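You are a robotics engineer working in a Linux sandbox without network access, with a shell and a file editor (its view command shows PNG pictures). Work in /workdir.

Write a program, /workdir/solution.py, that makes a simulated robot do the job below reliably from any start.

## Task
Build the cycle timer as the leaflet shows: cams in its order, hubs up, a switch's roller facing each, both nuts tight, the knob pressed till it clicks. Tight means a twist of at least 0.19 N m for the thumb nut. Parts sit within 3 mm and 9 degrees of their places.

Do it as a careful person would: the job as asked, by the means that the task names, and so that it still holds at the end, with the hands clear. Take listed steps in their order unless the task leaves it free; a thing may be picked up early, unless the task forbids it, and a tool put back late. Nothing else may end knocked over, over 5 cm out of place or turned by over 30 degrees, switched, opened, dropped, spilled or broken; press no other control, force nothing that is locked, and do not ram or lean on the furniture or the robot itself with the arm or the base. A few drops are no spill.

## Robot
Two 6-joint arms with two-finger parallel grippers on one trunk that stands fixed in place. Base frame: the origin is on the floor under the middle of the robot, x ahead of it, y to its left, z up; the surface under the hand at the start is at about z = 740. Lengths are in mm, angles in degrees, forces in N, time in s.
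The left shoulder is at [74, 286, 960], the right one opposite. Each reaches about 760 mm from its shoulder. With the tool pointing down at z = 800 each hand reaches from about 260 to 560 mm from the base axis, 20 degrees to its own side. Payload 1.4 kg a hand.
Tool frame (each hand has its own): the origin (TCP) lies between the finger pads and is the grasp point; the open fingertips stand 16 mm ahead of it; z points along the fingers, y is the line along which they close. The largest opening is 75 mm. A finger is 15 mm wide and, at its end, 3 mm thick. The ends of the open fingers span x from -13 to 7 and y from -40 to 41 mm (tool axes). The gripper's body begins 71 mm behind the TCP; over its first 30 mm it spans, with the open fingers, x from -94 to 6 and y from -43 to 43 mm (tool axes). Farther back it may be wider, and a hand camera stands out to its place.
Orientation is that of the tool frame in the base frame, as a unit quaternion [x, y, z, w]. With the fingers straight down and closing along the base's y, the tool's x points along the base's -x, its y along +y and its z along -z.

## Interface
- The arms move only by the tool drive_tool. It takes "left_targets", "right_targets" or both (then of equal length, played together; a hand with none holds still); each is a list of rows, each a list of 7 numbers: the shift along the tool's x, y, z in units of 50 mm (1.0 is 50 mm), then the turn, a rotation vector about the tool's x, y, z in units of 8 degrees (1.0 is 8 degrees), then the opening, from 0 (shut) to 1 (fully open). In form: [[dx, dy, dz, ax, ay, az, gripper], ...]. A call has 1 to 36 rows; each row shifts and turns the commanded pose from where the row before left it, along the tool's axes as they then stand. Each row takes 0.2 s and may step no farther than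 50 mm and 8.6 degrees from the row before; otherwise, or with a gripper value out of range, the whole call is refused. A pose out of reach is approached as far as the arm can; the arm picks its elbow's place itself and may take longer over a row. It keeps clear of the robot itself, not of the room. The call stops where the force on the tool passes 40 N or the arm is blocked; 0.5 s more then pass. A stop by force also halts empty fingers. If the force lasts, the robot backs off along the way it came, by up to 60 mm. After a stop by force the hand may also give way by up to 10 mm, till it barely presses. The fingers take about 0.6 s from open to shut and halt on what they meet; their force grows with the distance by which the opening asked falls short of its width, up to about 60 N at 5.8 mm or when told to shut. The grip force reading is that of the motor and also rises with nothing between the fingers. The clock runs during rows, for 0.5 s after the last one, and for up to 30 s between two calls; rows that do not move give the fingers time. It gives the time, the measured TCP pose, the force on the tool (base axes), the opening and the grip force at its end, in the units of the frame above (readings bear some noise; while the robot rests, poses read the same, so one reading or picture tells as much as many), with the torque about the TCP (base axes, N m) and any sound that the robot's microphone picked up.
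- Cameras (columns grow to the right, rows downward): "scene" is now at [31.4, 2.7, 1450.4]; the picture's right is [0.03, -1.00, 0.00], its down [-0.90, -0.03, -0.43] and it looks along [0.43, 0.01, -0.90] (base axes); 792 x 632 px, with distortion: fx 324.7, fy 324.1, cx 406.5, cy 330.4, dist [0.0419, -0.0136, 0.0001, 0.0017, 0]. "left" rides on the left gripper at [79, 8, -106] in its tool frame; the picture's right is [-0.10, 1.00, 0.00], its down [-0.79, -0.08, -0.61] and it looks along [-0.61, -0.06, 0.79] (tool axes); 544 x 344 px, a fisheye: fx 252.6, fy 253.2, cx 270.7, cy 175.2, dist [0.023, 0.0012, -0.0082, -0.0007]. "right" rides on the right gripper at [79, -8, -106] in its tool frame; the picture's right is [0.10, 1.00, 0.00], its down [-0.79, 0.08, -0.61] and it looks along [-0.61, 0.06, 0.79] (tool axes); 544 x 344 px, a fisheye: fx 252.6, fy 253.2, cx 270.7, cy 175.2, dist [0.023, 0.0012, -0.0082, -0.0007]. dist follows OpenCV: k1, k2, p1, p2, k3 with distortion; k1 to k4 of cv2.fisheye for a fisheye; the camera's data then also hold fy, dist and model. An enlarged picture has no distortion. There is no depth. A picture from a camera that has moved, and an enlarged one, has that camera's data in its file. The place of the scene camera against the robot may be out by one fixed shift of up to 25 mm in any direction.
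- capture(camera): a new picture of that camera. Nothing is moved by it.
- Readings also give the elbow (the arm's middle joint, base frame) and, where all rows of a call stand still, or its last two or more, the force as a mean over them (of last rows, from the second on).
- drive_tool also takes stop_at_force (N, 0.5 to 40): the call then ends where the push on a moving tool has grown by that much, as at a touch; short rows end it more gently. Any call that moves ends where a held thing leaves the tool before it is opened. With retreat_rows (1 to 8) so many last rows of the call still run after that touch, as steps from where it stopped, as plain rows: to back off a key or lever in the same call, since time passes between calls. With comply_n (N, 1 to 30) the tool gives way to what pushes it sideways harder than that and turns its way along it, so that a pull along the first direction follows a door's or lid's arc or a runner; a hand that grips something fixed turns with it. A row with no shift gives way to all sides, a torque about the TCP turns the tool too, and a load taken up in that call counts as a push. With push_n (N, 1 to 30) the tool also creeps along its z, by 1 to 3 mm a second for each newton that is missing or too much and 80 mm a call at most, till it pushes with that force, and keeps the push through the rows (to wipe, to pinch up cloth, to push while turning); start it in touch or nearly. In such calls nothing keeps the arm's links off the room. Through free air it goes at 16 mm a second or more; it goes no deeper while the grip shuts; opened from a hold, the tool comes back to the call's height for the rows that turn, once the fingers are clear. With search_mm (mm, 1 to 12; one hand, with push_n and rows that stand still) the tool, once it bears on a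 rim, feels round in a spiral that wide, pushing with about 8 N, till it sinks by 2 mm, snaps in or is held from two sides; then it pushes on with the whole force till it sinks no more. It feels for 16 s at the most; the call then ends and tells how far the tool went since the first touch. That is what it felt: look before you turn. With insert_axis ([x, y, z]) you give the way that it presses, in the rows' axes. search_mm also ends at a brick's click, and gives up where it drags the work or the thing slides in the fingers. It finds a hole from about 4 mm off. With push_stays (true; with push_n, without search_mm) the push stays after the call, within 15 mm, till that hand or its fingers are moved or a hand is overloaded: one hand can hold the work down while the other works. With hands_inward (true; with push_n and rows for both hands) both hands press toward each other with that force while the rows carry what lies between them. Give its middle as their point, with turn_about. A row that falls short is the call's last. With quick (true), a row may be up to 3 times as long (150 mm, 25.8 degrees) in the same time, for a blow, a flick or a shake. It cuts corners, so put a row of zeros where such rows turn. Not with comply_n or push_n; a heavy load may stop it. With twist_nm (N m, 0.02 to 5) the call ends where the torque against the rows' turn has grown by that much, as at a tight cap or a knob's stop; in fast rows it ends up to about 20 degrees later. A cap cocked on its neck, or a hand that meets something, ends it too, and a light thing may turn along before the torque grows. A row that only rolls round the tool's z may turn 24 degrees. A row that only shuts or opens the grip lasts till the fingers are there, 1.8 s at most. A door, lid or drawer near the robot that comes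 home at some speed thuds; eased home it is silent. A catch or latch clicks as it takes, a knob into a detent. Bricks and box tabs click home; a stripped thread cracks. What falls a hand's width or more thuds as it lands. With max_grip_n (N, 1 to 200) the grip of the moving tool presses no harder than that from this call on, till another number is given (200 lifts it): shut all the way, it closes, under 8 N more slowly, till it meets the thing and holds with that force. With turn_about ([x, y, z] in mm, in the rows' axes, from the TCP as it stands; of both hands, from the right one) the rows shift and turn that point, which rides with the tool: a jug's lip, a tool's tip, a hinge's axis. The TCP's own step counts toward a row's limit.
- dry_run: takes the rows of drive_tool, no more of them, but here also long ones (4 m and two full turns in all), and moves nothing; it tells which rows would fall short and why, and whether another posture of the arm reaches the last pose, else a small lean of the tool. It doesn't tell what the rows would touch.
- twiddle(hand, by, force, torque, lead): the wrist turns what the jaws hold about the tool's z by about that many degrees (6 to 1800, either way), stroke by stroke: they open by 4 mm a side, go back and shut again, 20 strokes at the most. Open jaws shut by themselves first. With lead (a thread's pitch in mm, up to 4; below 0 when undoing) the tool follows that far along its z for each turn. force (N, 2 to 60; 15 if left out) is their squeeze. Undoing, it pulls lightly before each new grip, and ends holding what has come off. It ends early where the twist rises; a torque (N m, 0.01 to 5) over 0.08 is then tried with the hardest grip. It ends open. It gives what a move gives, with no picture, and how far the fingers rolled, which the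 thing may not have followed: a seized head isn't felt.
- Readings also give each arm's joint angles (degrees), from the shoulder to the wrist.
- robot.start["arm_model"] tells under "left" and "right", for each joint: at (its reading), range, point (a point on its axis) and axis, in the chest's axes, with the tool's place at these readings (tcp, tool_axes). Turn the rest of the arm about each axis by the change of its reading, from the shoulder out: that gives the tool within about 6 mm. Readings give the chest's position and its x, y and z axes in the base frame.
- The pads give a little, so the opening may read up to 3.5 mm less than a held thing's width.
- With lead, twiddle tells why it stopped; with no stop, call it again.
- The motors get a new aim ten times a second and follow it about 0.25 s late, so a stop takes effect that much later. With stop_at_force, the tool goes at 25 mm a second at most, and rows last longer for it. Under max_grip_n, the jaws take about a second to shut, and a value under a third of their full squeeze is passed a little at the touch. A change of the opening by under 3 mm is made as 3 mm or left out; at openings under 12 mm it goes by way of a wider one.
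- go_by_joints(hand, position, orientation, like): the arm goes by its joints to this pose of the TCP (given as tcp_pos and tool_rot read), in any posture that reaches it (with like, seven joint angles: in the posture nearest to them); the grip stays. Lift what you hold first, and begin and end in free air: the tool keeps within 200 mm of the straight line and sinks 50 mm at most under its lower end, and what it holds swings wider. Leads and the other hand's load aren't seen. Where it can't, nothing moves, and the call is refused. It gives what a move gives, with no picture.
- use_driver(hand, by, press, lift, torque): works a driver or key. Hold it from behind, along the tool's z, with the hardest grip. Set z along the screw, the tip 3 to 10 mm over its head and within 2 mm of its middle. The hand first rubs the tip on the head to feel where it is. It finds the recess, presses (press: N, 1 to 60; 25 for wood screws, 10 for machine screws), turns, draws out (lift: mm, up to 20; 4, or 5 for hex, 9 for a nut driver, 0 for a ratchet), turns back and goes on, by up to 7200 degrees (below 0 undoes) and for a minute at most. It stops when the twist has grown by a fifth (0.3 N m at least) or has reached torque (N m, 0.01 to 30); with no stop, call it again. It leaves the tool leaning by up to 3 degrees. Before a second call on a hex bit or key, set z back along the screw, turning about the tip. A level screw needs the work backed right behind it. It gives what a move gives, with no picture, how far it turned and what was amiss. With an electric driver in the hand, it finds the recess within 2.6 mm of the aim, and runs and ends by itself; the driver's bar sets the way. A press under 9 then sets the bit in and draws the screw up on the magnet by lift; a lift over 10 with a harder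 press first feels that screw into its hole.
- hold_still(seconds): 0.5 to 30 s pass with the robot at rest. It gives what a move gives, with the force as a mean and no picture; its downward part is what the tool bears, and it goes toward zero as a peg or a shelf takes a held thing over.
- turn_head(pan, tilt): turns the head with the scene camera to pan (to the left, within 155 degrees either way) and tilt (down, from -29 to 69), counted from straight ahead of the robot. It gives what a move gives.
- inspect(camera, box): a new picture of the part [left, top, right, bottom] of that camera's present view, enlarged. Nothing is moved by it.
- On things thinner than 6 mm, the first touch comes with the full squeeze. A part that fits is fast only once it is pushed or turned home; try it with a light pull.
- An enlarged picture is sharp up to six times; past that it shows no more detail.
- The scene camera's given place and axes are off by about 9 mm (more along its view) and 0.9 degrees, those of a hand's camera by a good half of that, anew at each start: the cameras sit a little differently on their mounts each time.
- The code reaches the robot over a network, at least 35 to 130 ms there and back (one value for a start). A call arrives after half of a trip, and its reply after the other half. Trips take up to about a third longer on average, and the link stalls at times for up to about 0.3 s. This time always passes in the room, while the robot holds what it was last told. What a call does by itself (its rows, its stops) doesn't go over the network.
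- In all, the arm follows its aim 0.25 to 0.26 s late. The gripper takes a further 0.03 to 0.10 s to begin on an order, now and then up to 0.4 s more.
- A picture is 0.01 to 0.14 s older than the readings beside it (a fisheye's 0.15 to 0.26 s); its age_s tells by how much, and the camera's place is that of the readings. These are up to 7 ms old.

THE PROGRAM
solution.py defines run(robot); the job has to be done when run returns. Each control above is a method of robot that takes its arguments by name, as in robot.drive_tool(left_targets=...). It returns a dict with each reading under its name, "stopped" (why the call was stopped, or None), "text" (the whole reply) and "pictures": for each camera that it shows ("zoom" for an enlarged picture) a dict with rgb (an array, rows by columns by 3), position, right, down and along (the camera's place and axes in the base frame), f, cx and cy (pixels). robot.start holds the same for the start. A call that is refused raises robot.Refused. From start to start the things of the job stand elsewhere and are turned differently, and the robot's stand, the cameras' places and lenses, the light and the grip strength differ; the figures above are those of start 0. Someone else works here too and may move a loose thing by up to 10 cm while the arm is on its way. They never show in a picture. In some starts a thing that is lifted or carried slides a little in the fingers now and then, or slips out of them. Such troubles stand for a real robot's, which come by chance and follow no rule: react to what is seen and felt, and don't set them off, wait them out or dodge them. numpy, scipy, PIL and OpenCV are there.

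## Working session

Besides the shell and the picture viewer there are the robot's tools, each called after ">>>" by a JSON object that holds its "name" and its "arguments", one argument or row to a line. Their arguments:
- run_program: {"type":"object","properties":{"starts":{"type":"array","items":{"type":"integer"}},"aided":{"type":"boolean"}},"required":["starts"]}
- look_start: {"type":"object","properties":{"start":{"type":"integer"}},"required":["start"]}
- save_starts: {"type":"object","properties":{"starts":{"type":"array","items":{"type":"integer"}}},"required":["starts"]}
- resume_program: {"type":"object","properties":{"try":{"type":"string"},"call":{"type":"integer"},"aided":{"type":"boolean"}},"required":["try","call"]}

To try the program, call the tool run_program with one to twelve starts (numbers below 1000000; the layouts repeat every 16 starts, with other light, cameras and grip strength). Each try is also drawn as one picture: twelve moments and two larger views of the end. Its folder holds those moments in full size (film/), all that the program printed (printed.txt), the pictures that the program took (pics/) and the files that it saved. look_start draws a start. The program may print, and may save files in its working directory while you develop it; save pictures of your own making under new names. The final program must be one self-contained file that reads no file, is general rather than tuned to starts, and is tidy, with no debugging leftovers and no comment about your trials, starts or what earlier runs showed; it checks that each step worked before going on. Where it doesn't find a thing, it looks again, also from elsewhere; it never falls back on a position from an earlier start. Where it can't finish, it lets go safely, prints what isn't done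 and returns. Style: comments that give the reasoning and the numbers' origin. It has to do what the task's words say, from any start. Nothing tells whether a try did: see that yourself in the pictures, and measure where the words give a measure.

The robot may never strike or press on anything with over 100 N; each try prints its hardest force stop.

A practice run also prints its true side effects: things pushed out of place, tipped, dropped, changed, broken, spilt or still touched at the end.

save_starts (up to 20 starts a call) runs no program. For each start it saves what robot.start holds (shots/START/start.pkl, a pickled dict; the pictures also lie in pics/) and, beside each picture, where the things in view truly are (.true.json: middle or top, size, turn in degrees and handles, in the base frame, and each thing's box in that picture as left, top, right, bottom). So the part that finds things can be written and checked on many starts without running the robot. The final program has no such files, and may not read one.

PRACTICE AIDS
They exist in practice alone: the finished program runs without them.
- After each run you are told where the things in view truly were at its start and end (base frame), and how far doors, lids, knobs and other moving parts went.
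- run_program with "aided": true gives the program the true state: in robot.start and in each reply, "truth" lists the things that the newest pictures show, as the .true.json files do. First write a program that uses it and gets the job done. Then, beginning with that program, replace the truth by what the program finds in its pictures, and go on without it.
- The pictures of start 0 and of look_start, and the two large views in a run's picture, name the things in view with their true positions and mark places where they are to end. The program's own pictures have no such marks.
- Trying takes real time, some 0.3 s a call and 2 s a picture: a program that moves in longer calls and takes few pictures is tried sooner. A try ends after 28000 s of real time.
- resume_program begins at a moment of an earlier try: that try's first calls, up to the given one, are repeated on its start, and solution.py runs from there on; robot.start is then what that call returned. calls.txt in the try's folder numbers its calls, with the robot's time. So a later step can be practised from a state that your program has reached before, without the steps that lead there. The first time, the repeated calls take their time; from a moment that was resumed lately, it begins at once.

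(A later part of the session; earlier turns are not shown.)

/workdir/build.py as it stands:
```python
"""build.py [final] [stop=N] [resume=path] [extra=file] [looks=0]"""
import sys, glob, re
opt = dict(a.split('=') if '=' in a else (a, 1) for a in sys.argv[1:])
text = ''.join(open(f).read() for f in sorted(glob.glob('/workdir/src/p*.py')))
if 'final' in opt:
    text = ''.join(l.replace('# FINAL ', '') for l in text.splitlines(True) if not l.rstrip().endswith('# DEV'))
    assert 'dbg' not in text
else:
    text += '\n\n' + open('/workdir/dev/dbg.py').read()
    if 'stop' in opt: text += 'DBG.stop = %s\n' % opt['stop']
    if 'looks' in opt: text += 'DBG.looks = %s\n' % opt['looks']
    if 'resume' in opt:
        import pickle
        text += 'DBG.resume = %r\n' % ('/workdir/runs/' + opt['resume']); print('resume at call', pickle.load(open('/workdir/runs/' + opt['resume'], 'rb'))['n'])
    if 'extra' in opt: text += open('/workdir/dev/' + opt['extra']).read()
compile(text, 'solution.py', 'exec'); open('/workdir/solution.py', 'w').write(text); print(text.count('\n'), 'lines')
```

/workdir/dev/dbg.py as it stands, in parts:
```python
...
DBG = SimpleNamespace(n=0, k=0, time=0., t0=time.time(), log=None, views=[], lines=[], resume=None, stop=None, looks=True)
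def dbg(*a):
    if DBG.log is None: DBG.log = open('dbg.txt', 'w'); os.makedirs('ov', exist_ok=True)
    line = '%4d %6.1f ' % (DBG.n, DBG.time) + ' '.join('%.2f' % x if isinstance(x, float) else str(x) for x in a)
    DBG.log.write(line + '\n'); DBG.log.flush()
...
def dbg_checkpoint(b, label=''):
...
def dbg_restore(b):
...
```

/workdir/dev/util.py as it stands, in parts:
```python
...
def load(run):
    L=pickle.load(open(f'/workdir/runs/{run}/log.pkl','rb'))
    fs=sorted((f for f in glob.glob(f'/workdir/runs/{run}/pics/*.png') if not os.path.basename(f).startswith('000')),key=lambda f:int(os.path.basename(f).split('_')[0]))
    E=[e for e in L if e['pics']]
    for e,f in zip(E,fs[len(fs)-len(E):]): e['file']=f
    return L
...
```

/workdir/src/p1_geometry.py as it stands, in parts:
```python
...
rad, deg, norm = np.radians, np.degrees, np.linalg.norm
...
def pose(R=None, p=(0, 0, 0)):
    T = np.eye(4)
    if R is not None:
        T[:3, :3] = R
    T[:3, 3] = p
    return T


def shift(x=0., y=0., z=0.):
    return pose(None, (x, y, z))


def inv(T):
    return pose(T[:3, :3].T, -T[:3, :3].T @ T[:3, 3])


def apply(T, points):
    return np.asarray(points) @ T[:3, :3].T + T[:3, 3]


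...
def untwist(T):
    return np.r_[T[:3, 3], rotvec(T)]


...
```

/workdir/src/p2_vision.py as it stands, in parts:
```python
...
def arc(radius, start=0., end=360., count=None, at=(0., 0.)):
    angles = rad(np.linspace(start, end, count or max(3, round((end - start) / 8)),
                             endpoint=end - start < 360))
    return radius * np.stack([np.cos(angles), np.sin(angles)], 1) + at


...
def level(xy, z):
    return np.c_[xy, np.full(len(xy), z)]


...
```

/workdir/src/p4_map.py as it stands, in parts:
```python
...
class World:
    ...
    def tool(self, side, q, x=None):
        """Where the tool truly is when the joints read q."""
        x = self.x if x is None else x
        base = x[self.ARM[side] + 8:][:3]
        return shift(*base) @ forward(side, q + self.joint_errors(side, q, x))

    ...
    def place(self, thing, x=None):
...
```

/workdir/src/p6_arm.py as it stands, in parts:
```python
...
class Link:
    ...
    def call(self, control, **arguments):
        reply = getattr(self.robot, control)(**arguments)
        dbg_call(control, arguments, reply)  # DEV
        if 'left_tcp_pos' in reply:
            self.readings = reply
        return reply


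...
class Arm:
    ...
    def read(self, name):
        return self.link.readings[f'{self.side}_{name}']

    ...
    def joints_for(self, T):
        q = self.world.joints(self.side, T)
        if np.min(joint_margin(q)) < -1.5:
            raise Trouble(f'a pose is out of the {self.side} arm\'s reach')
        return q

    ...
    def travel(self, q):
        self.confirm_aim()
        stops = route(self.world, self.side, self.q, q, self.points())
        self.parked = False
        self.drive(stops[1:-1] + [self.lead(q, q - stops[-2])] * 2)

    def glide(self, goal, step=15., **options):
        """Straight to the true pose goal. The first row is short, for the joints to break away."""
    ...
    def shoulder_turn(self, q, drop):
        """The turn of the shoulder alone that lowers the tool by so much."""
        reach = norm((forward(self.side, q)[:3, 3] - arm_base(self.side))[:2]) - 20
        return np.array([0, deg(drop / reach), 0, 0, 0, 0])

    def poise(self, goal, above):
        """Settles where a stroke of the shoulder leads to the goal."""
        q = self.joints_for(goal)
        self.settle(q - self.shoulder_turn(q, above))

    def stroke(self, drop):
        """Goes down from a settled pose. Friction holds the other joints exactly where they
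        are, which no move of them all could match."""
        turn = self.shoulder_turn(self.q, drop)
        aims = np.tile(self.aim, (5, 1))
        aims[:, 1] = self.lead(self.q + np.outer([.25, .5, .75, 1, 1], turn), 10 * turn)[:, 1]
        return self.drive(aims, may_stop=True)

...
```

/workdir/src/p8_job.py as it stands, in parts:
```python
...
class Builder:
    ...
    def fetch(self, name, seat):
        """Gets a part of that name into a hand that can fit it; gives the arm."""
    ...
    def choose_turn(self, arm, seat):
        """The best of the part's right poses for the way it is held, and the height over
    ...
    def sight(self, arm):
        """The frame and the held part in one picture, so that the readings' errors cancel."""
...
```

```bash
cd /workdir; ls runs/015_start1; for s in 1 3; do echo "== $s"; grep -E "CONTACT|WIGGLED|TROUBLE|STOPPED|TEXT" runs/015_start$s/dbg.txt | cut -c1-150; done
```

```text
calls.txt
ck00.pkl
ck01.pkl
ck02.pkl
ck03.pkl
ck04.pkl
ck05.pkl
ck06.pkl
ck07.pkl
ck08.pkl
ck09.pkl
ck10.pkl
ck11.pkl
ck12.pkl
ck13.pkl
dbg.txt
film
film.png
ov
pics
printed.txt
solution.py
views.pkl
== 1
  43   75.7 CONTACT spacer [-0.23  0.88 55.96  0.32  0.2  -0.61] depth 7.0 cam [-12.21 -75.27]
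  67  111.4 CONTACT ratchet wheel [ 0.29  0.63 81.73 -0.03  0.01 -0.29] depth 6.9 cam [ 10.07 -90.62]
  69  115.8 TROUBLE the ratchet wheel stuck on its way down
 100  161.5 CONTACT ratchet wheel [ 0.32  0.23 81.39  0.04 -0.46 -0.04] depth 7.2 cam [ 10.02 -92.94]
 128  202.8 CONTACT switch [-0.76  0.2  50.56  0.3  -0.51  0.13] depth 4.4 cam [ 91.48 -13.04]
 148  234.6 CONTACT blue cam [ 1.49  0.78 77.86  0.12 -0.22 -0.19] depth 2.7 cam [ 10.67 -89.53]
 150  240.8 WIGGLED blue cam [-0.35  0.3  71.59  0.17 -0.41 -0.06] depth 9.0
 178  285.5 CONTACT switch [-0.42  0.14 37.15 -0.24 -0.74  0.26] depth 6.9 cam [ 74.01 -13.05]
 200  324.2 CONTACT green cam [ 0.03 -0.47 64.94  0.11 -0.14  0.28] depth 4.7 cam [13.45 73.56]
 234  384.2 CONTACT switch [-0.46  1.1  25.09 -0.29 -0.35 -0.26] depth 7.9 cam [ 77.56 -11.59]
 254  413.8 CONTACT yellow cam [ 0.08 -0.04 49.85 -0.11 -0.13  0.08] depth 8.8 cam [ 70.36 -13.13]
 300  499.9 CONTACT switch [-1.21  0.32 12.81 -0.33 -0.44  0.19] depth 9.2 cam [ 75.12 -13.6 ]
 324  536.7 CONTACT red cam [-0.1  -0.61 39.67 -0.34 -0.31 -0.2 ] depth 7.9 cam [92.71 11.8 ]
 362  607.3 CONTACT switch [-0.13  0.28  5.24 -0.53 -0.71  0.24] depth 5.8 cam [ 75.03 -13.39]
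 382  639.1 CONTACT white cam [-0.13  0.04 29.66 -0.34 -0.6  -0.27] depth 6.9 cam [72.24 29.71]
 410  703.3 STOPPED drive_tool stopped in row 18 (left hand): the held thing left the tool; the commanded pose is now the measured one | time: 703.3 l
 410  703.3 TROUBLE the left arm was stopped: stopped in row 18 (left hand): the held thing left the tool; the commanded pose is now the measured one
 424  722.9 STOPPED drive_tool stopped in row 7 (left hand): the held thing left the tool; the commanded pose is now the measured one | time: 722.9 le
 424  722.9 TROUBLE the left arm was stopped: stopped in row 7 (left hand): the held thing left the tool; the commanded pose is now the measured one
 460  770.8 CONTACT top plate [-0.16 -0.13 16.82 -0.26 -0.75 -0.03] depth 7.3 cam [ 70.85 -12.95]
== 3
  87  164.1 CONTACT spacer [-0.32 -1.32 61.32  0.1   0.12  0.07] depth 1.7 cam [-102.15    6.02]
  89  170.1 WIGGLED spacer [ 2.81 -0.5  53.34  0.09 -0.32 -0.02] depth 9.7
 111  200.8 CONTACT ratchet wheel [-0.44 -0.07 79.67 -0.68  0.4   0.16] depth 8.9 cam [-82.58   7.15]
 137  245.3 CONTACT switch [ 1.05  0.13 47.95 -0.13 -0.17  0.33] depth 7.0 cam [-55.2    8.37]
 159  277.2 CONTACT blue cam [-0.14 -0.33 74.11  0.18  0.37 -0.08] depth 6.5 cam [-96.92 -19.7 ]
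 197  345.2 CONTACT switch [ 1.55  0.62 39.3  -0.21 -0.38 -0.19] depth 4.7 cam [-79.63   6.11]
 221  379.2 CONTACT green cam [-0.14 -0.01 61.96 -0.2   0.29 -0.04] depth 7.6 cam [-95.1    6.67]
 257  445.4 CONTACT switch [ 0.77  0.44 27.73  0.11 -0.01  0.37] depth 5.3 cam [-78.94   7.74]
 279  474.9 CONTACT yellow cam [-0.45  0.21 51.44 -0.39  0.69 -0.27] depth 7.2 cam [-81.36   8.44]
 317  544.8 CONTACT switch [-0.72  0.48 20.94 -0.28 -0.07 -0.12] depth 1.1 cam [-81.27   8.6 ]
 319  550.9 WIGGLED switch [ 1.1  -0.41 11.68  0.21  0.22 -0.11] depth 10.3
 341  584.2 CONTACT red cam [-0.18 -0.13 39.8  -0.48  0.28 -0.17] depth 7.8 cam [-78.49   9.24]
 375  640.8 CONTACT switch [-0.07  0.01  9.74 -0.07 -0.13 -0.04] depth 1.3 cam [-80.76   9.19]
 377  646.9 WIGGLED switch [ 2.09 -0.05  1.31 -0.18  0.05 -0.26] depth 9.7
 399  680.9 CONTACT white cam [-0.07 -0.32 28.42 -0.28 -0.25 -0.07] depth 8.2 cam [-94.58   5.09]
 433  732.8 CONTACT top plate [-1.07 -0.38 15.17 -0.45  0.8   0.33] depth 8.9 cam [-76.45   7.35]
```

```bash
cd /workdir; for s in 6 12; do echo "== $s"; grep -E "CONTACT|WIGGLED|TROUBLE|STOPPED|TEXT" runs/015_start$s/dbg.txt | cut -c1-130; done; echo; sed -n '/^  6[3-9] /,/^  7[0-2] /p' runs/015_start1/dbg.txt | grep -v learn | cut -c1-170 | head -20; grep -h "fit seat" runs/015_start{1,3}/dbg.txt | cut -c1-120
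```

```text
== 6
  39   75.1 CONTACT spacer [-0.03  0.8  62.56  0.05 -0.02  0.09] depth 0.4 cam [-114.2   -2.5]
  41   81.1 WIGGLED spacer [ 1.6   0.22 47.31  0.38  0.29  0.05] depth 15.7
  72  142.1 CONTACT ratchet wheel [-0.73 -0.39 80.2  -0.73  0.58 -0.06] depth 8.4 cam [-69.93   7.95]
  94  174.3 CONTACT switch [-0.14 -0.4  53.22  0.39  0.14  0.5 ] depth 1.8 cam [-67.76   5.04]
  96  180.3 WIGGLED switch [-0.46  0.24 53.23  0.56  0.22  0.05] depth 1.8
 103  188.8 CONTACT switch [-0.65 -0.13 53.21 -0.08  0.01  0.27] depth 1.8 cam [-68.26   5.68]
 105  194.8 WIGGLED switch [-0.19  0.26 52.76  0.2   0.6  -0.13] depth 2.2
 114  206.0 CONTACT switch [-0.67 -0.7  52.77 -0.33  0.3   0.08] depth 2.2 cam [-67.59   6.11]
 116  212.0 WIGGLED switch [-0.83  0.01 52.99 -0.18  0.37  0.05] depth 2.0
 123  220.6 CONTACT switch [ 1.53 -1.05 47.09 -0.34  0.16  0.08] depth 7.9 cam [-65.54   6.04]
 143  249.2 CONTACT blue cam [-0.07 -0.38 73.93 -0.55  0.31  0.5 ] depth 6.7 cam [-70.66   6.38]
 167  284.0 CONTACT switch [ 1.16 -1.22 37.48 -0.68 -0.08 -0.41] depth 6.5 cam [-64.78   6.01]
 193  325.9 CONTACT green cam [-0.83 -0.37 60.81 -0.78  0.07  0.1 ] depth 8.8 cam [66.87 -5.46]
 215  359.8 CONTACT switch [-0.64 -0.6  25.6  -0.3   0.37 -0.08] depth 7.4 cam [-68.18   5.8 ]
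 237  390.0 CONTACT yellow cam [-0.64 -0.27 51.98 -0.19  0.24  0.01] depth 6.6 cam [-69.51   6.24]
 259  419.7 CONTACT switch [ 0.65  0.39 18.27  0.    0.25  0.08] depth 3.7 cam [-68.46   6.57]
 261  425.7 WIGGLED switch [ 0.53 -0.11 11.82 -0.16 -0.23  0.33] depth 10.2
 281  454.4 CONTACT red cam [-0.36 -0.12 39.43 -0.92  0.46 -0.01] depth 8.2 cam [ 82.71 -26.73]
 317  519.8 CONTACT switch [-0.1  -0.59  3.02 -0.44  0.25  0.21] depth 8.0 cam [-70.77   6.31]
 337  546.8 CONTACT white cam [-0.21 -0.44 27.93 -0.45  0.49 -0.3 ] depth 8.7 cam [-70.96   5.03]
 373  615.7 CONTACT top plate [-0.36 -1.3  15.66 -0.58  0.72 -0.17] depth 8.4 cam [-66.93   5.72]
== 12
  62  120.2 CONTACT spacer [ 2.11  1.48 61.58  0.54 -0.35  0.53] depth 1.4 cam [-104.46    4.66]
  64  126.1 WIGGLED spacer [ 1.48  2.06 62.31  0.46 -0.07 -0.42] depth 0.7
  75  140.0 CONTACT spacer [ 0.13  1.07 62.02  0.21  0.31  0.08] depth 1.0 cam [-105.17    6.26]
  77  145.9 WIGGLED spacer [ 2.29 -0.25 48.65 -0.88 -0.49 -0.12] depth 14.3
 103  182.3 CONTACT ratchet wheel [-0.87 -0.73 81.49 -0.52  0.15  0.07] depth 7.1 cam [-99.23   3.31]
 129  220.1 CONTACT switch [ 1.58 -1.14 45.79 -0.2  -0.07 -0.29] depth 9.2 cam [-98.55   3.43]
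 151  252.5 CONTACT blue cam [ 0.54 -0.69 76.37 -0.03  0.04 -0.08] depth 4.2 cam [-111.69    3.87]
 187  325.8 CONTACT switch [ 0.03 -0.03 43.3  -0.15 -0.31  0.  ] depth 0.7 cam [-101.83    4.3 ]
 189  331.8 WIGGLED switch [ 1.74 -0.96 29.07 -0.14 -0.29  0.25] depth 14.9
 225  392.8 CONTACT green cam [-0.39 -0.06 62.63 -0.66  0.78 -0.31] depth 7.0 cam [82.51 -3.  ]
 265  467.4 CONTACT switch [ 0.17  2.03 32.49  0.38 -0.26  0.38] depth 0.5 cam [-100.26    5.09]
 267  473.4 WIGGLED switch [ 0.07  2.05 32.34  0.76 -0.27  0.04] depth 0.7
 278  487.4 CONTACT switch [ 1.28 -0.   28.15 -0.46 -0.24 -0.48] depth 4.9 cam [-99.09   5.12]
 300  521.1 CONTACT yellow cam [-0.51 -0.43 53.59 -0.46  0.62 -0.13] depth 5.0 cam [77.59 -2.8 ]
 338  592.1 CONTACT switch [ 0.03 -0.91 12.93 -0.41 -0.04 -0.03] depth 9.1 cam [-98.27   3.66]
 372  646.2 CONTACT red cam [-0.55 -0.07 40.39 -0.08  0.69  0.05] depth 7.2 cam [ 78.2  -23.26]
 410  712.4 CONTACT switch [ 0.84 -0.01  6.78  0.11 -0.54  0.74] depth 4.2 cam [-97.86   1.45]
 438  752.1 CONTACT white cam [-0.11 -0.28 28.93 -0.64 -0.1   0.15] depth 7.7 cam [78.58 -3.8 ]
 480  831.0 CONTACT top plate [-1.25 -0.94 15.1  -0.73  0.36  0.2 ] depth 9.0 cam [79.11 -1.32]

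  63  106.6 fit load ratchet wheel score 0.69 n 299 [ 0.   -0.12  0.17 -0.15 -0.19 -0.11]
  63  106.6 fit measure frame score 0.78 n 733 misfit 0.00 spread [1.34 1.25 0.99 0.27 0.28 0.28]
  63  106.6 miss 1.21 [ 1.1  -0.52 87.   -0.26 -0.3   0.17] height 7.9
  65  109.5 fit load ratchet wheel score 0.70 n 297 [ 0.02  0.02 -0.04 -0.04  0.08  0.02]
  65  109.5 fit measure frame score 0.78 n 737 misfit 0.00 spread [1.31 1.23 0.98 0.27 0.28 0.27]
  65  109.5 miss 0.49 [-0.16  0.46 87.01 -0.2   0.02 -0.22] height 6.8
  66  111.4 engaged [ 0.75  0.36 81.22 -0.24 -0.14 -0.3 ] depth 7.4 [-1.4, 1.0, 0.2]
  67  111.4 fit load ratchet wheel score 0.63 n 298 [ 0.01  0.04 -0.07  0.2   0.08  0.01]
  67  111.4 fit measure frame score 0.78 n 678 misfit 0.00 spread [1.26 1.17 0.98 0.27 0.28 0.27]
  67  111.4 CONTACT ratchet wheel [ 0.29  0.63 81.73 -0.03  0.01 -0.29] depth 6.9 cam [ 10.07 -90.62]
  68  115.8 slid [ 0.77 -0.51  7.29 -0.07  0.3   0.05] [-2.1, -0.2, 3.1]
  69  115.8 TROUBLE the ratchet wheel stuck on its way down
  71  119.3 route (0, 0, 9, 6) 0.00
  48   82.4 fit seat spacer score 0.92 n 104 [-0.26 -0.07 -0.78 -0.07 -0.2   0.93]
 105  169.6 fit seat ratchet wheel score 0.59 n 302 [0.23 0.13 0.75 0.13 0.11 0.12]
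 133  209.3 fit seat switch score 0.78 n 146 [-0.15 -0.27 -0.65  0.1  -0.07  0.33]
 155  248.3 fit seat blue cam score 0.68 n 224 [ 0.11 -0.11  0.75  0.22  0.16 -0.6 ]
 183  291.3 fit seat switch score 0.81 n 203 [-0.33 -0.14  0.07  0.05 -0.36 -0.25]
 205  331.1 fit seat green cam score 0.71 n 270 [-0.1   0.02  1.16  0.21 -0.06 -0.01]
 239  389.7 fit seat switch score 0.75 n 217 [-0.19 -0.22  0.03 -0.06  0.01  0.36]
 259  420.4 fit seat yellow cam score 0.67 n 248 [ 0.2   0.11  1.25 -0.08 -0.11 -0.08]
 305  504.9 fit seat switch score 0.70 n 232 [ 0.01 -0.31 -0.33 -0.13  0.18 -0.55]
 329  542.9 fit seat red cam score 0.77 n 257 [0.27 0.28 0.79 0.1  0.48 0.03]
 367  612.0 fit seat switch score 0.68 n 256 [ 0.11  0.55  0.24 -0.23  0.08 -0.3 ]
 387  644.7 fit seat white cam score 0.75 n 291 [ 0.25  0.2   1.39 -0.07  0.12 -0.05]
 465  776.3 fit seat top plate score 0.83 n 328 [ 0.23 -0.04  0.24  0.01 -0.57 -0.05]
  94  176.7 fit seat spacer score 0.92 n 80 [ 0.1  -0.38 -0.56  0.17  0.24  1.64]
 116  208.2 fit seat ratchet wheel score 0.68 n 202 [-0.24 -0.19  0.26  0.09 -0.43  0.14]
 142  251.8 fit seat switch score 0.73 n 235 [-0.12 -0.29 -1.12  0.23 -0.02 -0.15]
 164  284.4 fit seat blue cam score 0.72 n 207 [-0.12 -0.07  0.57 -0.11 -0.31 -0.28]
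 202  351.2 fit seat switch score 0.70 n 178 [ 0.1   0.17 -1.25 -0.06  0.22 -0.01]
 226  386.0 fit seat green cam score 0.66 n 257 [-0.21  0.17  0.85 -0.1  -0.14 -0.13]
 262  450.6 fit seat switch score 0.68 n 187 [ 0.13  0.34 -1.27 -0.13  0.05  0.08]
 284  481.2 fit seat yellow cam score 0.70 n 266 [-0.13 -0.04  1.57 -0.05 -0.04 -0.08]
 324  555.4 fit seat switch score 0.66 n 215 [ 0.25 -0.22 -0.32  0.38  0.12 -0.25]
 346  590.1 fit seat red cam score 0.69 n 273 [-0.34 -0.12  0.98  0.22 -0.38  0.19]
 382  651.4 fit seat switch score 0.64 n 250 [ 0.39  0.45 -0.5   0.09  0.64 -0.33]
 404  685.9 fit seat white cam score 0.75 n 268 [-0.47  0.21  0.93 -0.11 -0.57 -0.23]
 438  737.5 fit seat top plate score 0.82 n 232 [-0.32 -0.33 -0.61  0.1   0.19  0.12]
```

```bash
cd /workdir; cat dev/x1.py | head -30; grep -E "turn cost" runs/015_start1/dbg.txt | head -4; cat dev/m.py; python3 - <<'E'
import json,glob
f=sorted(glob.glob('/workdir/shots/1/pics/*scene*.true.json'))
print(f)
d=json.load(open(f[0]))
for t in (d if isinstance(d,list) else d.get('things',d)):
    print(str(t)[:330])
E
```

```text
def shot(b, arm, name, pts):
    view = arm.look(pts); cv2.imwrite('ov/%04d_%s.png' % (DBG.n, name), view.rgb[:, :, ::-1])
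    DBG.views.append(dict(n=DBG.n, name=name, cam=b.world.camera(view), camera=view.camera, q=view.q, width=view.width, lens=dict(view.lens))); return view
def build(self):
    dbg_restore(self); dbg('x'); w = self.world; arm = self.eyes.ready('left')
    p = np.array([605, 395, 750.]); arm.travel(self.eyes.viewpoint('left', p, 260)); v = shot(self, arm, 'find', p + level(arc(60), 0))
    im, ok = v.from_above(inv(w.camera(v)) @ shift(*p), 0, 55, 1.); g = cv2.GaussianBlur(np.where(ok, im.max(2), 255).astype(np.float32), (0, 0), 6)
    r, c = np.unravel_index(np.argmin(g), g.shape); p = p + (c - 55, r - 55, 0); dbg('knob', p)
    def around(name, p, size, obst):
        done = []
        for want in ((0, 10), (60, 35), (-60, 35), (0, 55), (120, 45), (-120, 45)):
            best = None
            for yaw, pitch, slant in product(range(-180, 180, 10), (-25, -10, 0, 15, 30), (10, 25, 38)):
                R = pointing_down(yaw, pitch); ray = R @ ry(-slant)[:, 2]; T = pose(R, p - 190 * ray - R @ w.mounts['left'][:3, 3]); q = w.joints('left', T)
                if joint_margin(q) < 4 or T[2, 3] < 795: continue
                cost = abs(deg(np.arccos(-ray[2])) - want[1]) + .3 * abs(wrap(yaw - want[0]))
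                if (best is None or cost < best[0]) and obst.clearance(T, hand_points(75)) > 20: best = cost, q
            if best and not any(abs(best[1] - d).max() < 8 for d in done):
                done.append(best[1]); arm.travel(best[1]); shot(self, arm, name, p + level(arc(size), 0))
    obst = w.obstacles()
    around('knob', p, 25, obst)
    around('nut', w.place(w.named('thumb nut')[1])[:3, 3] + (0, 0, 8), 25, obst)
    for at, yaw, pitch in (((330, 100, 930), 180 - 70, 0), ((330, 330, 880), 180 - 65, -10), ((350, 0, 1000), 180 - 110, 0), ((330, 330, 850), -120, 20)):
        q = w.joints('left', pose(pointing_down(yaw, pitch), at))
        if joint_margin(q) > 2:
            arm.travel(q); view = View(self.link.call('capture', camera='left')['pictures']['left'], 'left', arm.q, 75.)
            cv2.imwrite('ov/%04d_plat.png' % DBG.n, view.rgb[:, :, ::-1]); DBG.views.append(dict(n=DBG.n, name='plat', cam=w.camera(view), lens=dict(view.lens)))
        else: dbg('no', at, q)
Builder.build = build
  30   58.6 turn cost 6.21 short 7.00
  56   94.9 turn cost 10.66 short 4.00
  83  138.0 turn cost 8.58 short 7.00
 113  182.3 turn cost 2.40 short 4.00
"""m.py RUN [w=400] [cols=3] pattern...  -> pics/a.png"""
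import sys,glob,os
from util import montage,cv2
a=sys.argv[2:]; o=dict(x.split('=') for x in a if '=' in x); fs=[]
for p in a:
    if '=' not in p: fs+=sorted(glob.glob('/workdir/runs/%s/%s'%(sys.argv[1],p if '/' in p else 'ov/'+(p.zfill(4)+'*' if p.isdigit() else '*'+p+'*'))))
import numpy as np
def sq(i):
    n=max(i.shape[:2]); z=np.zeros((n,n,3),np.uint8); z[:i.shape[0],:i.shape[1]]=i; return z
ims=[cv2.imread(f)[:,:,::-1] for f in fs]
if len({i.shape for i in ims})>1: ims=[sq(i) for i in ims]
montage(ims,'a',min(len(ims),int(o.get('cols',3))),int(o.get('w',400)),[os.path.basename(f)[:-4] for f in fs]); print(len(fs))
['/workdir/shots/1/pics/000_scene.true.json']
{'name': 'timer frame', 'centre': [456.0, 196.0, 799.0], 'size': [164.0, 84.0, 118.0], 'yaw': -179.0, 'tilt': 0, 'foot_top_z': [740.0, 858.0], 'box': [313, 283, 364, 354]}
{'name': 'ratchet wheel', 'centre': [299.0, 306.0, 744.0], 'size': [50.0, 50.0, 8.0], 'yaw': -43.0, 'tilt': 0, 'foot_top_z': [740.0, 748.0], 'box': [253, 367, 282, 394]}
{'name': 'switch spacer', 'centre': [302.0, 186.0, 744.0], 'size': [18.0, 36.0, 8.0], 'yaw': -39.0, 'tilt': 0, 'foot_top_z': [740.0, 748.0], 'box': [322, 379, 342, 400]}
{'name': 'blue cam', 'centre': [530.0, 443.0, 745.0], 'size': [44.0, 37.0, 11.0], 'yaw': -15.0, 'tilt': 0, 'foot_top_z': [740.0, 751.0], 'box': [230, 259, 249, 278]}
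{'name': 'micro switch', 'centre': [465.0, -183.0, 745.0], 'size': [42.0, 36.0, 11.0], 'yaw': -3.0, 'tilt': 0, 'foot_top_z': [740.0, 751.0]}
{'name': 'green cam', 'centre': [507.0, 31.0, 745.0], 'size': [37.0, 44.0, 11.0], 'yaw': -60.0, 'tilt': 0, 'foot_top_z': [740.0, 751.0], 'box': [423, 296, 444, 317]}
{'name': 'micro switch', 'centre': [315.0, -242.0, 745.0], 'size': [42.0, 36.0, 11.0], 'yaw': -28.0, 'tilt': 0, 'foot_top_z': [740.0, 751.0], 'box': [566, 408, 584, 428]}
{'name': 'yellow cam', 'centre': [429.0, 405.0, 745.0], 'size': [44.0, 37.0, 11.0], 'yaw': -96.0, 'tilt': 0, 'foot_top_z': [740.0, 751.0], 'box': [229, 302, 250, 322]}
{'name': 'micro switch', 'centre': [322.0, -143.0, 745.0], 'size': [42.0, 36.0, 11.0], 'yaw': 10.0, 'tilt': 0, 'foot_top_z': [740.0, 751.0], 'box': [507, 397, 530, 421]}
{'name': 'red cam', 'centre': [384.0, 308.0, 745.0], 'size': [44.0, 44.0, 11.0], 'yaw': 65.0, 'tilt': 0, 'foot_top_z': [740.0, 751.0], 'box': [282, 329, 293, 347]}
{'name': 'micro switch', 'centre': [381.0, -77.0, 745.0], 'size': [42.0, 36.0, 11.0], 'yaw': 134.0, 'tilt': 0, 'foot_top_z': [740.0, 751.0], 'box': [469, 362, 492, 384]}
{'name': 'white cam', 'centre': [539.0, 322.0, 745.0], 'size': [37.0, 40.0, 11.0], 'yaw': 51.0, 'tilt': 0, 'foot_top_z': [740.0, 751.0]}
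{'name': 'micro switch', 'centre': [401.0, 25.0, 745.0], 'size': [42.0, 36.0, 11.0], 'yaw': -44.0, 'tilt': 0, 'foot_top_z': [740.0, 751.0], 'box': [421, 343, 443, 363]}
{'name': 'top plate', 'centre': [588.0, -55.0, 753.0], 'size': [156.0, 34.0, 3.0], 'yaw': -82.0, 'tilt': 0, 'foot_top_z': [752.0, 755.0], 'box': [443, 269, 498, 284]}
{'name': 'cycle dial', 'centre': [363.0, 473.0, 744.0], 'size': [52.0, 52.0, 8.0], 'yaw': -91.0, 'tilt': 0, 'foot_top_z': [740.0, 748.0], 'box': [177, 322, 208, 349]}
{'name': 'thumb nut', 'centre': [606.0, 77.0, 748.0], 'size': [25.0, 25.0, 17.0], 'yaw': -70.0, 'tilt': 0, 'foot_top_z': [740.0, 757.0], 'box': [413, 255, 425, 268]}
```

```bash
cd /workdir
cat > dev/x2.py <<'E'
def tell(label, reply):
    dbg(label, reply.get('stopped'), '|', ' ; '.join(l for l in reply['text'].split('\n') if not l.startswith(('right_', 'chest', 'head', 'left_elbow', 'truth')))[:900])
    for t in reply.get('truth') or []:
        if 'nut' in str(t): dbg('   truth', {k: v for k, v in t.items() if k != 'box'})
def build(self):
    dbg_restore(self); w = self.world
    name, seat = self.steps[0]
    arm = self.fetch(name, seat); thing = arm.load
    target, short = self.choose_turn(arm, seat)
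    frame = w.place(w.frame)
    at = lambda height: frame @ shift(z=height) @ target @ inv(arm.held)
    part = lambda q: inv(frame @ target) @ w.tool(arm.side, q) @ arm.held
    entry = seat.entry - seat.pose[2, 3]
    arm.travel(arm.joints_for(at(entry + 22))); frame = self.sight(arm)
    arm.glide(at(entry + 9))
    for look in range(6):
        arm.poise(at(entry - 1.5), 8.); frame = self.sight(arm)
        ahead = part(arm.q + arm.shoulder_turn(arm.q, part(arm.q)[2, 3] - entry + 1.5))
        miss = norm((apply(ahead, seat.holes) - seat.holes)[:, :2], axis=1).max()
        dbg('miss %.2f' % miss, untwist(ahead), 'height %.1f' % (part(arm.q)[2, 3] - entry), arm.q, untwist(arm.held))
        if miss < .8 + .15 * look: break
    arm.stroke(part(arm.q)[2, 3] - entry + 7)
    frame = self.sight(arm)
    dbg('CONTACT', untwist(part(arm.q)), 'depth %.1f' % (entry - part(arm.q)[2, 3]), arm.read('force'))
    dbg_checkpoint(self, 'on')
    for k in range(8):
        r = self.link.call('twiddle', hand=arm.side, by=720, lead=1., force=15, torque=.25); tell('twiddle', r)
        dbg('   part', untwist(part(arm.q)), arm.q)
        view = arm.look(apply(frame @ target, level(arc(25), 10))); cv2.imwrite('ov/%04d_nut.jpg' % DBG.n, view.rgb[:, :, ::-1])
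        tell('look', self.link.call('capture', camera=arm.side))
        if r['stopped']: break
Builder.build = build
E
python3 build.py resume=015_start1/ck13.pkl extra=x2.py
```

```text
resume at call 465
2090 lines
```

>>> {"name": "resume_program", "arguments": {
  "try": "015_start1",
  "call": 465,
  "aided": true
}}

```text
start 1: the program ran to its end; ended at 854 s after 24 calls; force stops 0; side effects: timer nut is still touched; picture: runs/016_start1/film.png
truly, at the start (base frame, mm): timer frame middle [456.0, 196.0, 799.0], turned -179.0 degrees; ratchet wheel middle [299.0, 306.0, 744.0], turned -43.0 degrees; switch spacer middle [302.0, 186.0, 744.0], turned -39.0 degrees; blue cam middle [530.0, 443.0, 745.0], turned -15.0 degrees; micro switch middle [465.0, -183.0, 745.0], turned -3.0 degrees; green cam middle [507.0, 31.0, 745.0], turned -60.0 degrees; micro switch middle [315.0, -242.0, 745.0], turned -28.0 degrees; yellow cam middle [429.0, 405.0, 745.0], turned -96.0 degrees; micro switch middle [322.0, -143.0, 745.0], turned 10.0 degrees; red cam middle [384.0, 308.0, 745.0], turned 65.0 degrees; micro switch middle [381.0, -77.0, 745.0], turned 134.0 degrees; white cam middle [539.0, 322.0, 745.0], turned 51.0 degrees; micro switch middle [401.0, 25.0, 745.0], turned -44.0 degrees; top plate middle [588.0, -55.0, 753.0], turned -82.0 degrees; cycle dial middle [363.0, 473.0, 744.0], turned -91.0 degrees; thumb nut middle [606.0, 77.0, 748.0], turned -70.0 degrees
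truly, at the end (base frame, mm): timer frame middle [456.0, 196.0, 799.0], turned -178.0 degrees; ratchet wheel middle [476.0, 197.0, 774.0], turned -178.0 degrees; switch spacer middle [429.0, 195.0, 774.0], turned 3.0 degrees; blue cam middle [476.0, 197.0, 783.0], turned -179.0 degrees; micro switch middle [431.0, 196.0, 816.0], turned -178.0 degrees; green cam middle [476.0, 197.0, 794.0], turned -178.0 degrees; micro switch middle [431.0, 195.0, 827.0], turned -178.0 degrees; yellow cam middle [476.0, 197.0, 805.0], turned -178.0 degrees; micro switch middle [432.0, 196.0, 794.0], turned -178.0 degrees; red cam middle [476.0, 197.0, 816.0], turned -178.0 degrees; micro switch middle [432.0, 196.0, 783.0], turned -177.0 degrees; white cam middle [476.0, 199.0, 827.0], turned -178.0 degrees; micro switch middle [432.0, 196.0, 805.0], turned -178.0 degrees; top plate middle [455.0, 196.0, 835.0], turned -178.0 degrees; cycle dial middle [363.0, 473.0, 744.0], turned -91.0 degrees; thumb nut middle [606.0, 77.0, 748.0], turned -70.0 degrees
steps left 4 sim 853 real 1892 cpu 6
```

```bash
cd /workdir; grep -v -E "learn|route|fit measure|fit load" runs/016_start1/dbg.txt | cut -c1-700; python3 dev/m.py 016_start1 nut cols=4 w=360
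```

```text
 465    0.0 plan thumb nut left cost 4.6 225 (-10, 0) [571.3  125.31] None
 470  788.7 pick off [ 2.73  3.82 -9.46 -1.09  0.26 -0.36]
 471  790.5 grip 23.20 24.53 26.00
 473  791.9 turn cost 0.40 short 1.00
 478  803.1 miss 1.13 [-0.32  1.08  9.24  0.18  0.35 -0.23] height 5.1 [ -8.94  31.45  89.44  67.23  -6.24 -58.38] [ -5.27  -0.8   29.87 163.82  68.76  17.45]
 480  806.0 miss 1.53 [ 1.08 -1.09  9.26  0.05 -0.21 -0.13] height 7.2 [ -8.91  31.37  89.18  67.86  -6.02 -58.35] [ -5.2   -0.85  29.83 164.02  68.85  17.45]
 482  808.9 miss 1.68 [-0.95  1.39  9.24 -0.08  0.29 -0.13] height 6.9 [ -9.22  31.51  88.83  67.75  -5.88 -58.8 ] [ -5.2   -0.88  29.82 163.96  68.99  17.44]
 484  811.9 miss 1.24 [-1.13  0.52  9.24 -0.01 -0.02 -0.25] height 6.5 [ -9.02  31.66  88.81  67.83  -5.98 -58.58] [ -5.18  -0.84  29.79 163.87  69.01  17.25]
 486  813.8 CONTACT [-0.42  0.08  6.35  0.26 -0.38 -0.26] depth 4.4 [-1.2, 1.4, 1.0]
 486  813.8 ==== STEP 13 thumb nut on real 1655 cpu 6
 487  853.4 STOPPED twiddle the arm has no room for the strokes | time: 853.4 left_tcp_pos: [387.7, 200.5, 861.9] left_tool_rot: [0.918, 0.38, -0.112, -0.002] left_force: [-0.5, -1.0, 0.0] left_ft_torque: [-0.03, -0.14, 0.03] left_width: 24.2 left_grasp_force: 11.8 left_joint angles: [19.4, 24.7, 0.0, 100.9, 64.2, 81.6, -116.4] left_elbow: [182.9, 257.2, 1200.0] r
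 487  853.4 twiddle the arm has no room for the strokes | time: 853.4 ; left_tcp_pos: [387.7, 200.5, 861.9] ; left_tool_rot: [0.918, 0.38, -0.112, -0.002] ; left_force: [-0.5, -1.0, 0.0] ; left_ft_torque: [-0.03, -0.14, 0.03] ; left_width: 24.2 ; left_grasp_force: 11.8 ; left_joint angles: [19.4, 24.7, 0.0, 100.9, 64.2, 81.6, -116.4] ; fingers rolled: 163.0 ; strokes: 5 ; stopped: the arm has no room for the strokes
 487  853.4    truth {'name': 'thumb nut', 'centre': [606.0, 77.0, 748.0], 'size': [25.0, 25.0, 17.0], 'yaw': -70.0, 'tilt': 0, 'foot_top_z': [740.0, 757.0]}
 487  853.4    part [  6.86   1.68  -1.74 -31.73 -16.58 170.89] [-19.36  24.72 100.89  64.19  -8.37 116.38]
 489  853.4 look None | taken
 489  853.4    truth {'name': 'thumb nut', 'centre': [606.0, 77.0, 748.0], 'size': [25.0, 25.0, 17.0], 'yaw': -70.0, 'tilt': 0, 'foot_top_z': [740.0, 757.0]}
 489  853.4 END steps left 4 real 1892 cpu 6 
 489  853.4 state [ 0.33 -0.88  1.32 -0.92 -1.25  2.7   0.76 -1.14  0.33  1.07 -0.92] [ 0.04  0.42 -0.49 -1.45  0.16  0.94 -0.15  0.63 -1.13 -1.68  1.54] [  6.28 -14.22   8.72  -0.1    0.18  -0.43 737.31]
9
```

View /workdir/pics/a.png

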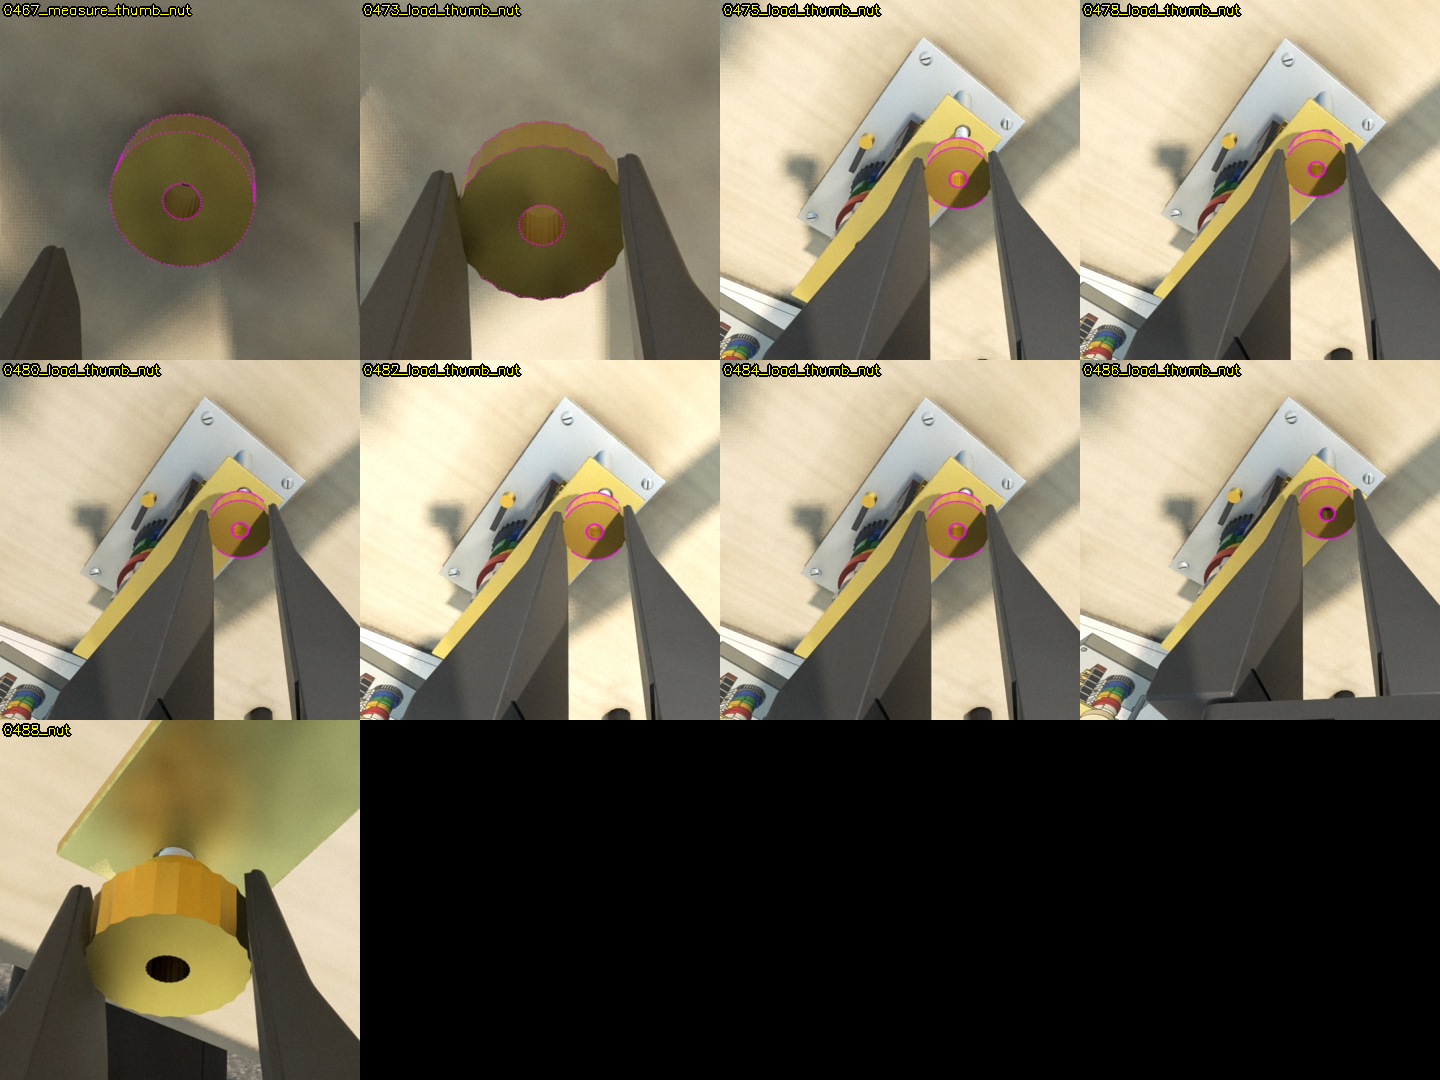

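```bash
cd /workdir; head -14 runs/016_start1/dbg.txt | cut -c1-200; sed -n 466,475p runs/016_start1/calls.txt | cut -c1-200; grep -h "pick off" runs/015_start{1,3,6,12}/dbg.txt | awk '{print $0}' | cut -c13-70 | sort -k5 | python3 -c "
import sys,re,numpy as np
a=np.array([[float(x) for x in re.findall(r'-?\d+\.\d*',l)] for l in sys.stdin]); np.set_printoptions(precision=2,suppress=True); print(len(a),a.mean(0),a.std(0),a.min(0),a.max(0))"
```

```text
 465    0.0 plan thumb nut left cost 4.6 225 (-10, 0) [571.3  125.31] None
 465    0.0 route (0, 0, 7, 3) 0.00
 467  782.6 fit measure thumb nut score 0.53 n 208 misfit 0.38 spread [ 2.43  2.12  0.91  0.25  0.26 16.1 ]
 467  782.6 learn thumb nut left score 0.53 surprise 0.8 [ 1.14  1.09  0.8   0.01 -0.05 -0.12]
 470  788.7 pick off [ 2.73  3.82 -9.46 -1.09  0.26 -0.36]
 471  790.5 grip 23.20 24.53 26.00
 473  791.9 fit load thumb nut score 0.49 n 130 [-2.05 -0.98  1.28  0.15  1.4   0.07]
 473  791.9 turn cost 0.40 short 1.00
 473  791.9 route (0, 4, 8, 6) 0.00
 475  799.0 fit load thumb nut score 0.74 n 129 [ 0.18  0.18  0.49  0.29  0.25 -0.07]
 475  799.0 fit measure frame score 0.87 n 285 misfit 0.00 spread [1.31 1.41 0.97 0.26 0.25 0.25]
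 475  799.0 learn frame left score 0.87 surprise 2.3 [ 2.7   1.41 -0.93 -0.04 -0.31 -0.08]
 478  803.1 fit load thumb nut score 0.80 n 129 [ 0.07  0.21  0.34  0.37  0.12 -0.11]
 478  803.1 fit measure frame score 0.86 n 277 misfit 0.00 spread [1.26 1.36 0.97 0.25 0.25 0.25]
466 782.6 s drive_tool
467 782.7 s inspect
468 784.3 s drive_tool
469 787.0 s drive_tool
470 788.7 s drive_tool
471 790.5 s drive_tool
472 791.9 s drive_tool
473 792.0 s inspect
474 799.0 s drive_tool
475 799.1 s inspect
74 [-0.7   0.06 -1.77 -0.03 -0.12  0.01] [1.25 1.42 1.21 0.28 0.18 0.13] [-3.43 -3.41 -6.69 -0.74 -0.63 -0.29] [3.15 3.44 0.16 0.83 0.2  0.38]
```

```bash
cd /workdir; ls runs/016_start1/film runs/016_start1/pics | head -40; cd dev; python3 -c "
import cv2
from util import montage
import glob
fs=sorted(glob.glob('/workdir/runs/016_start1/film/*'))
print(fs[-3:])
"; grep -n -B6 -A3 "pick off.* -6.69" /workdir/runs/015_start*/dbg.txt | grep -v learn | cut -c1-170
```

```text
runs/016_start1/film:
00_0s.png
01_44s.png
02_68s.png
03_107s.png
04_157s.png
05_195s.png
06_275s.png
07_341s.png
08_473s.png
09_656s.png
10_732s.png
11_854s.png

runs/016_start1/pics:
517_zoom.json
517_zoom.png
519_zoom.json
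519_zoom.png
525_zoom.json
525_zoom.png
527_zoom.json
527_zoom.png
530_zoom.json
530_zoom.png
532_zoom.json
532_zoom.png
534_zoom.json
534_zoom.png
537_zoom.json
537_zoom.png
539_zoom.json
539_zoom.png
541_zoom.json
541_zoom.png
542_left.json
542_left.png
['/workdir/runs/016_start1/film/09_656s.png', '/workdir/runs/016_start1/film/10_732s.png', '/workdir/runs/016_start1/film/11_854s.png']
/workdir/runs/015_start12/dbg.txt-556- 415  716.6 fit seat switch score 0.77 n 241 [ 0.19  0.27 -0.58  0.16  0.58  0.52]
/workdir/runs/015_start12/dbg.txt-557- 415  716.6 ==== STEP 11 white cam  real 1404 cpu 71
/workdir/runs/015_start12/dbg.txt-558- 415  716.6 plan white cam left cost 2.9 180 (0, 0) [512.8  363.66] None
/workdir/runs/015_start12/dbg.txt-559- 415  716.6 route (0, 2, 3, 3) 0.00
/workdir/runs/015_start12/dbg.txt-560- 417  723.2 fit measure white cam score 0.68 n 334 misfit 0.44 spread [1.53 1.56 0.89 0.25 0.25 0.72]
/workdir/runs/015_start12/dbg.txt:562: 420  728.9 pick off [-0.83  0.87 -6.69  0.65 -0.37 -0.02]
/workdir/runs/015_start12/dbg.txt-563- 421  730.6 grip 39.80 40.55 27.70
/workdir/runs/015_start12/dbg.txt-564- 423  732.0 fit load white cam score 0.49 n 274 [-2.19 -0.4   1.13 -0.93  2.91 -0.18]
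/workdir/runs/015_start12/dbg.txt-565- 423  732.0 turn cost 1.14 short 1.00
```

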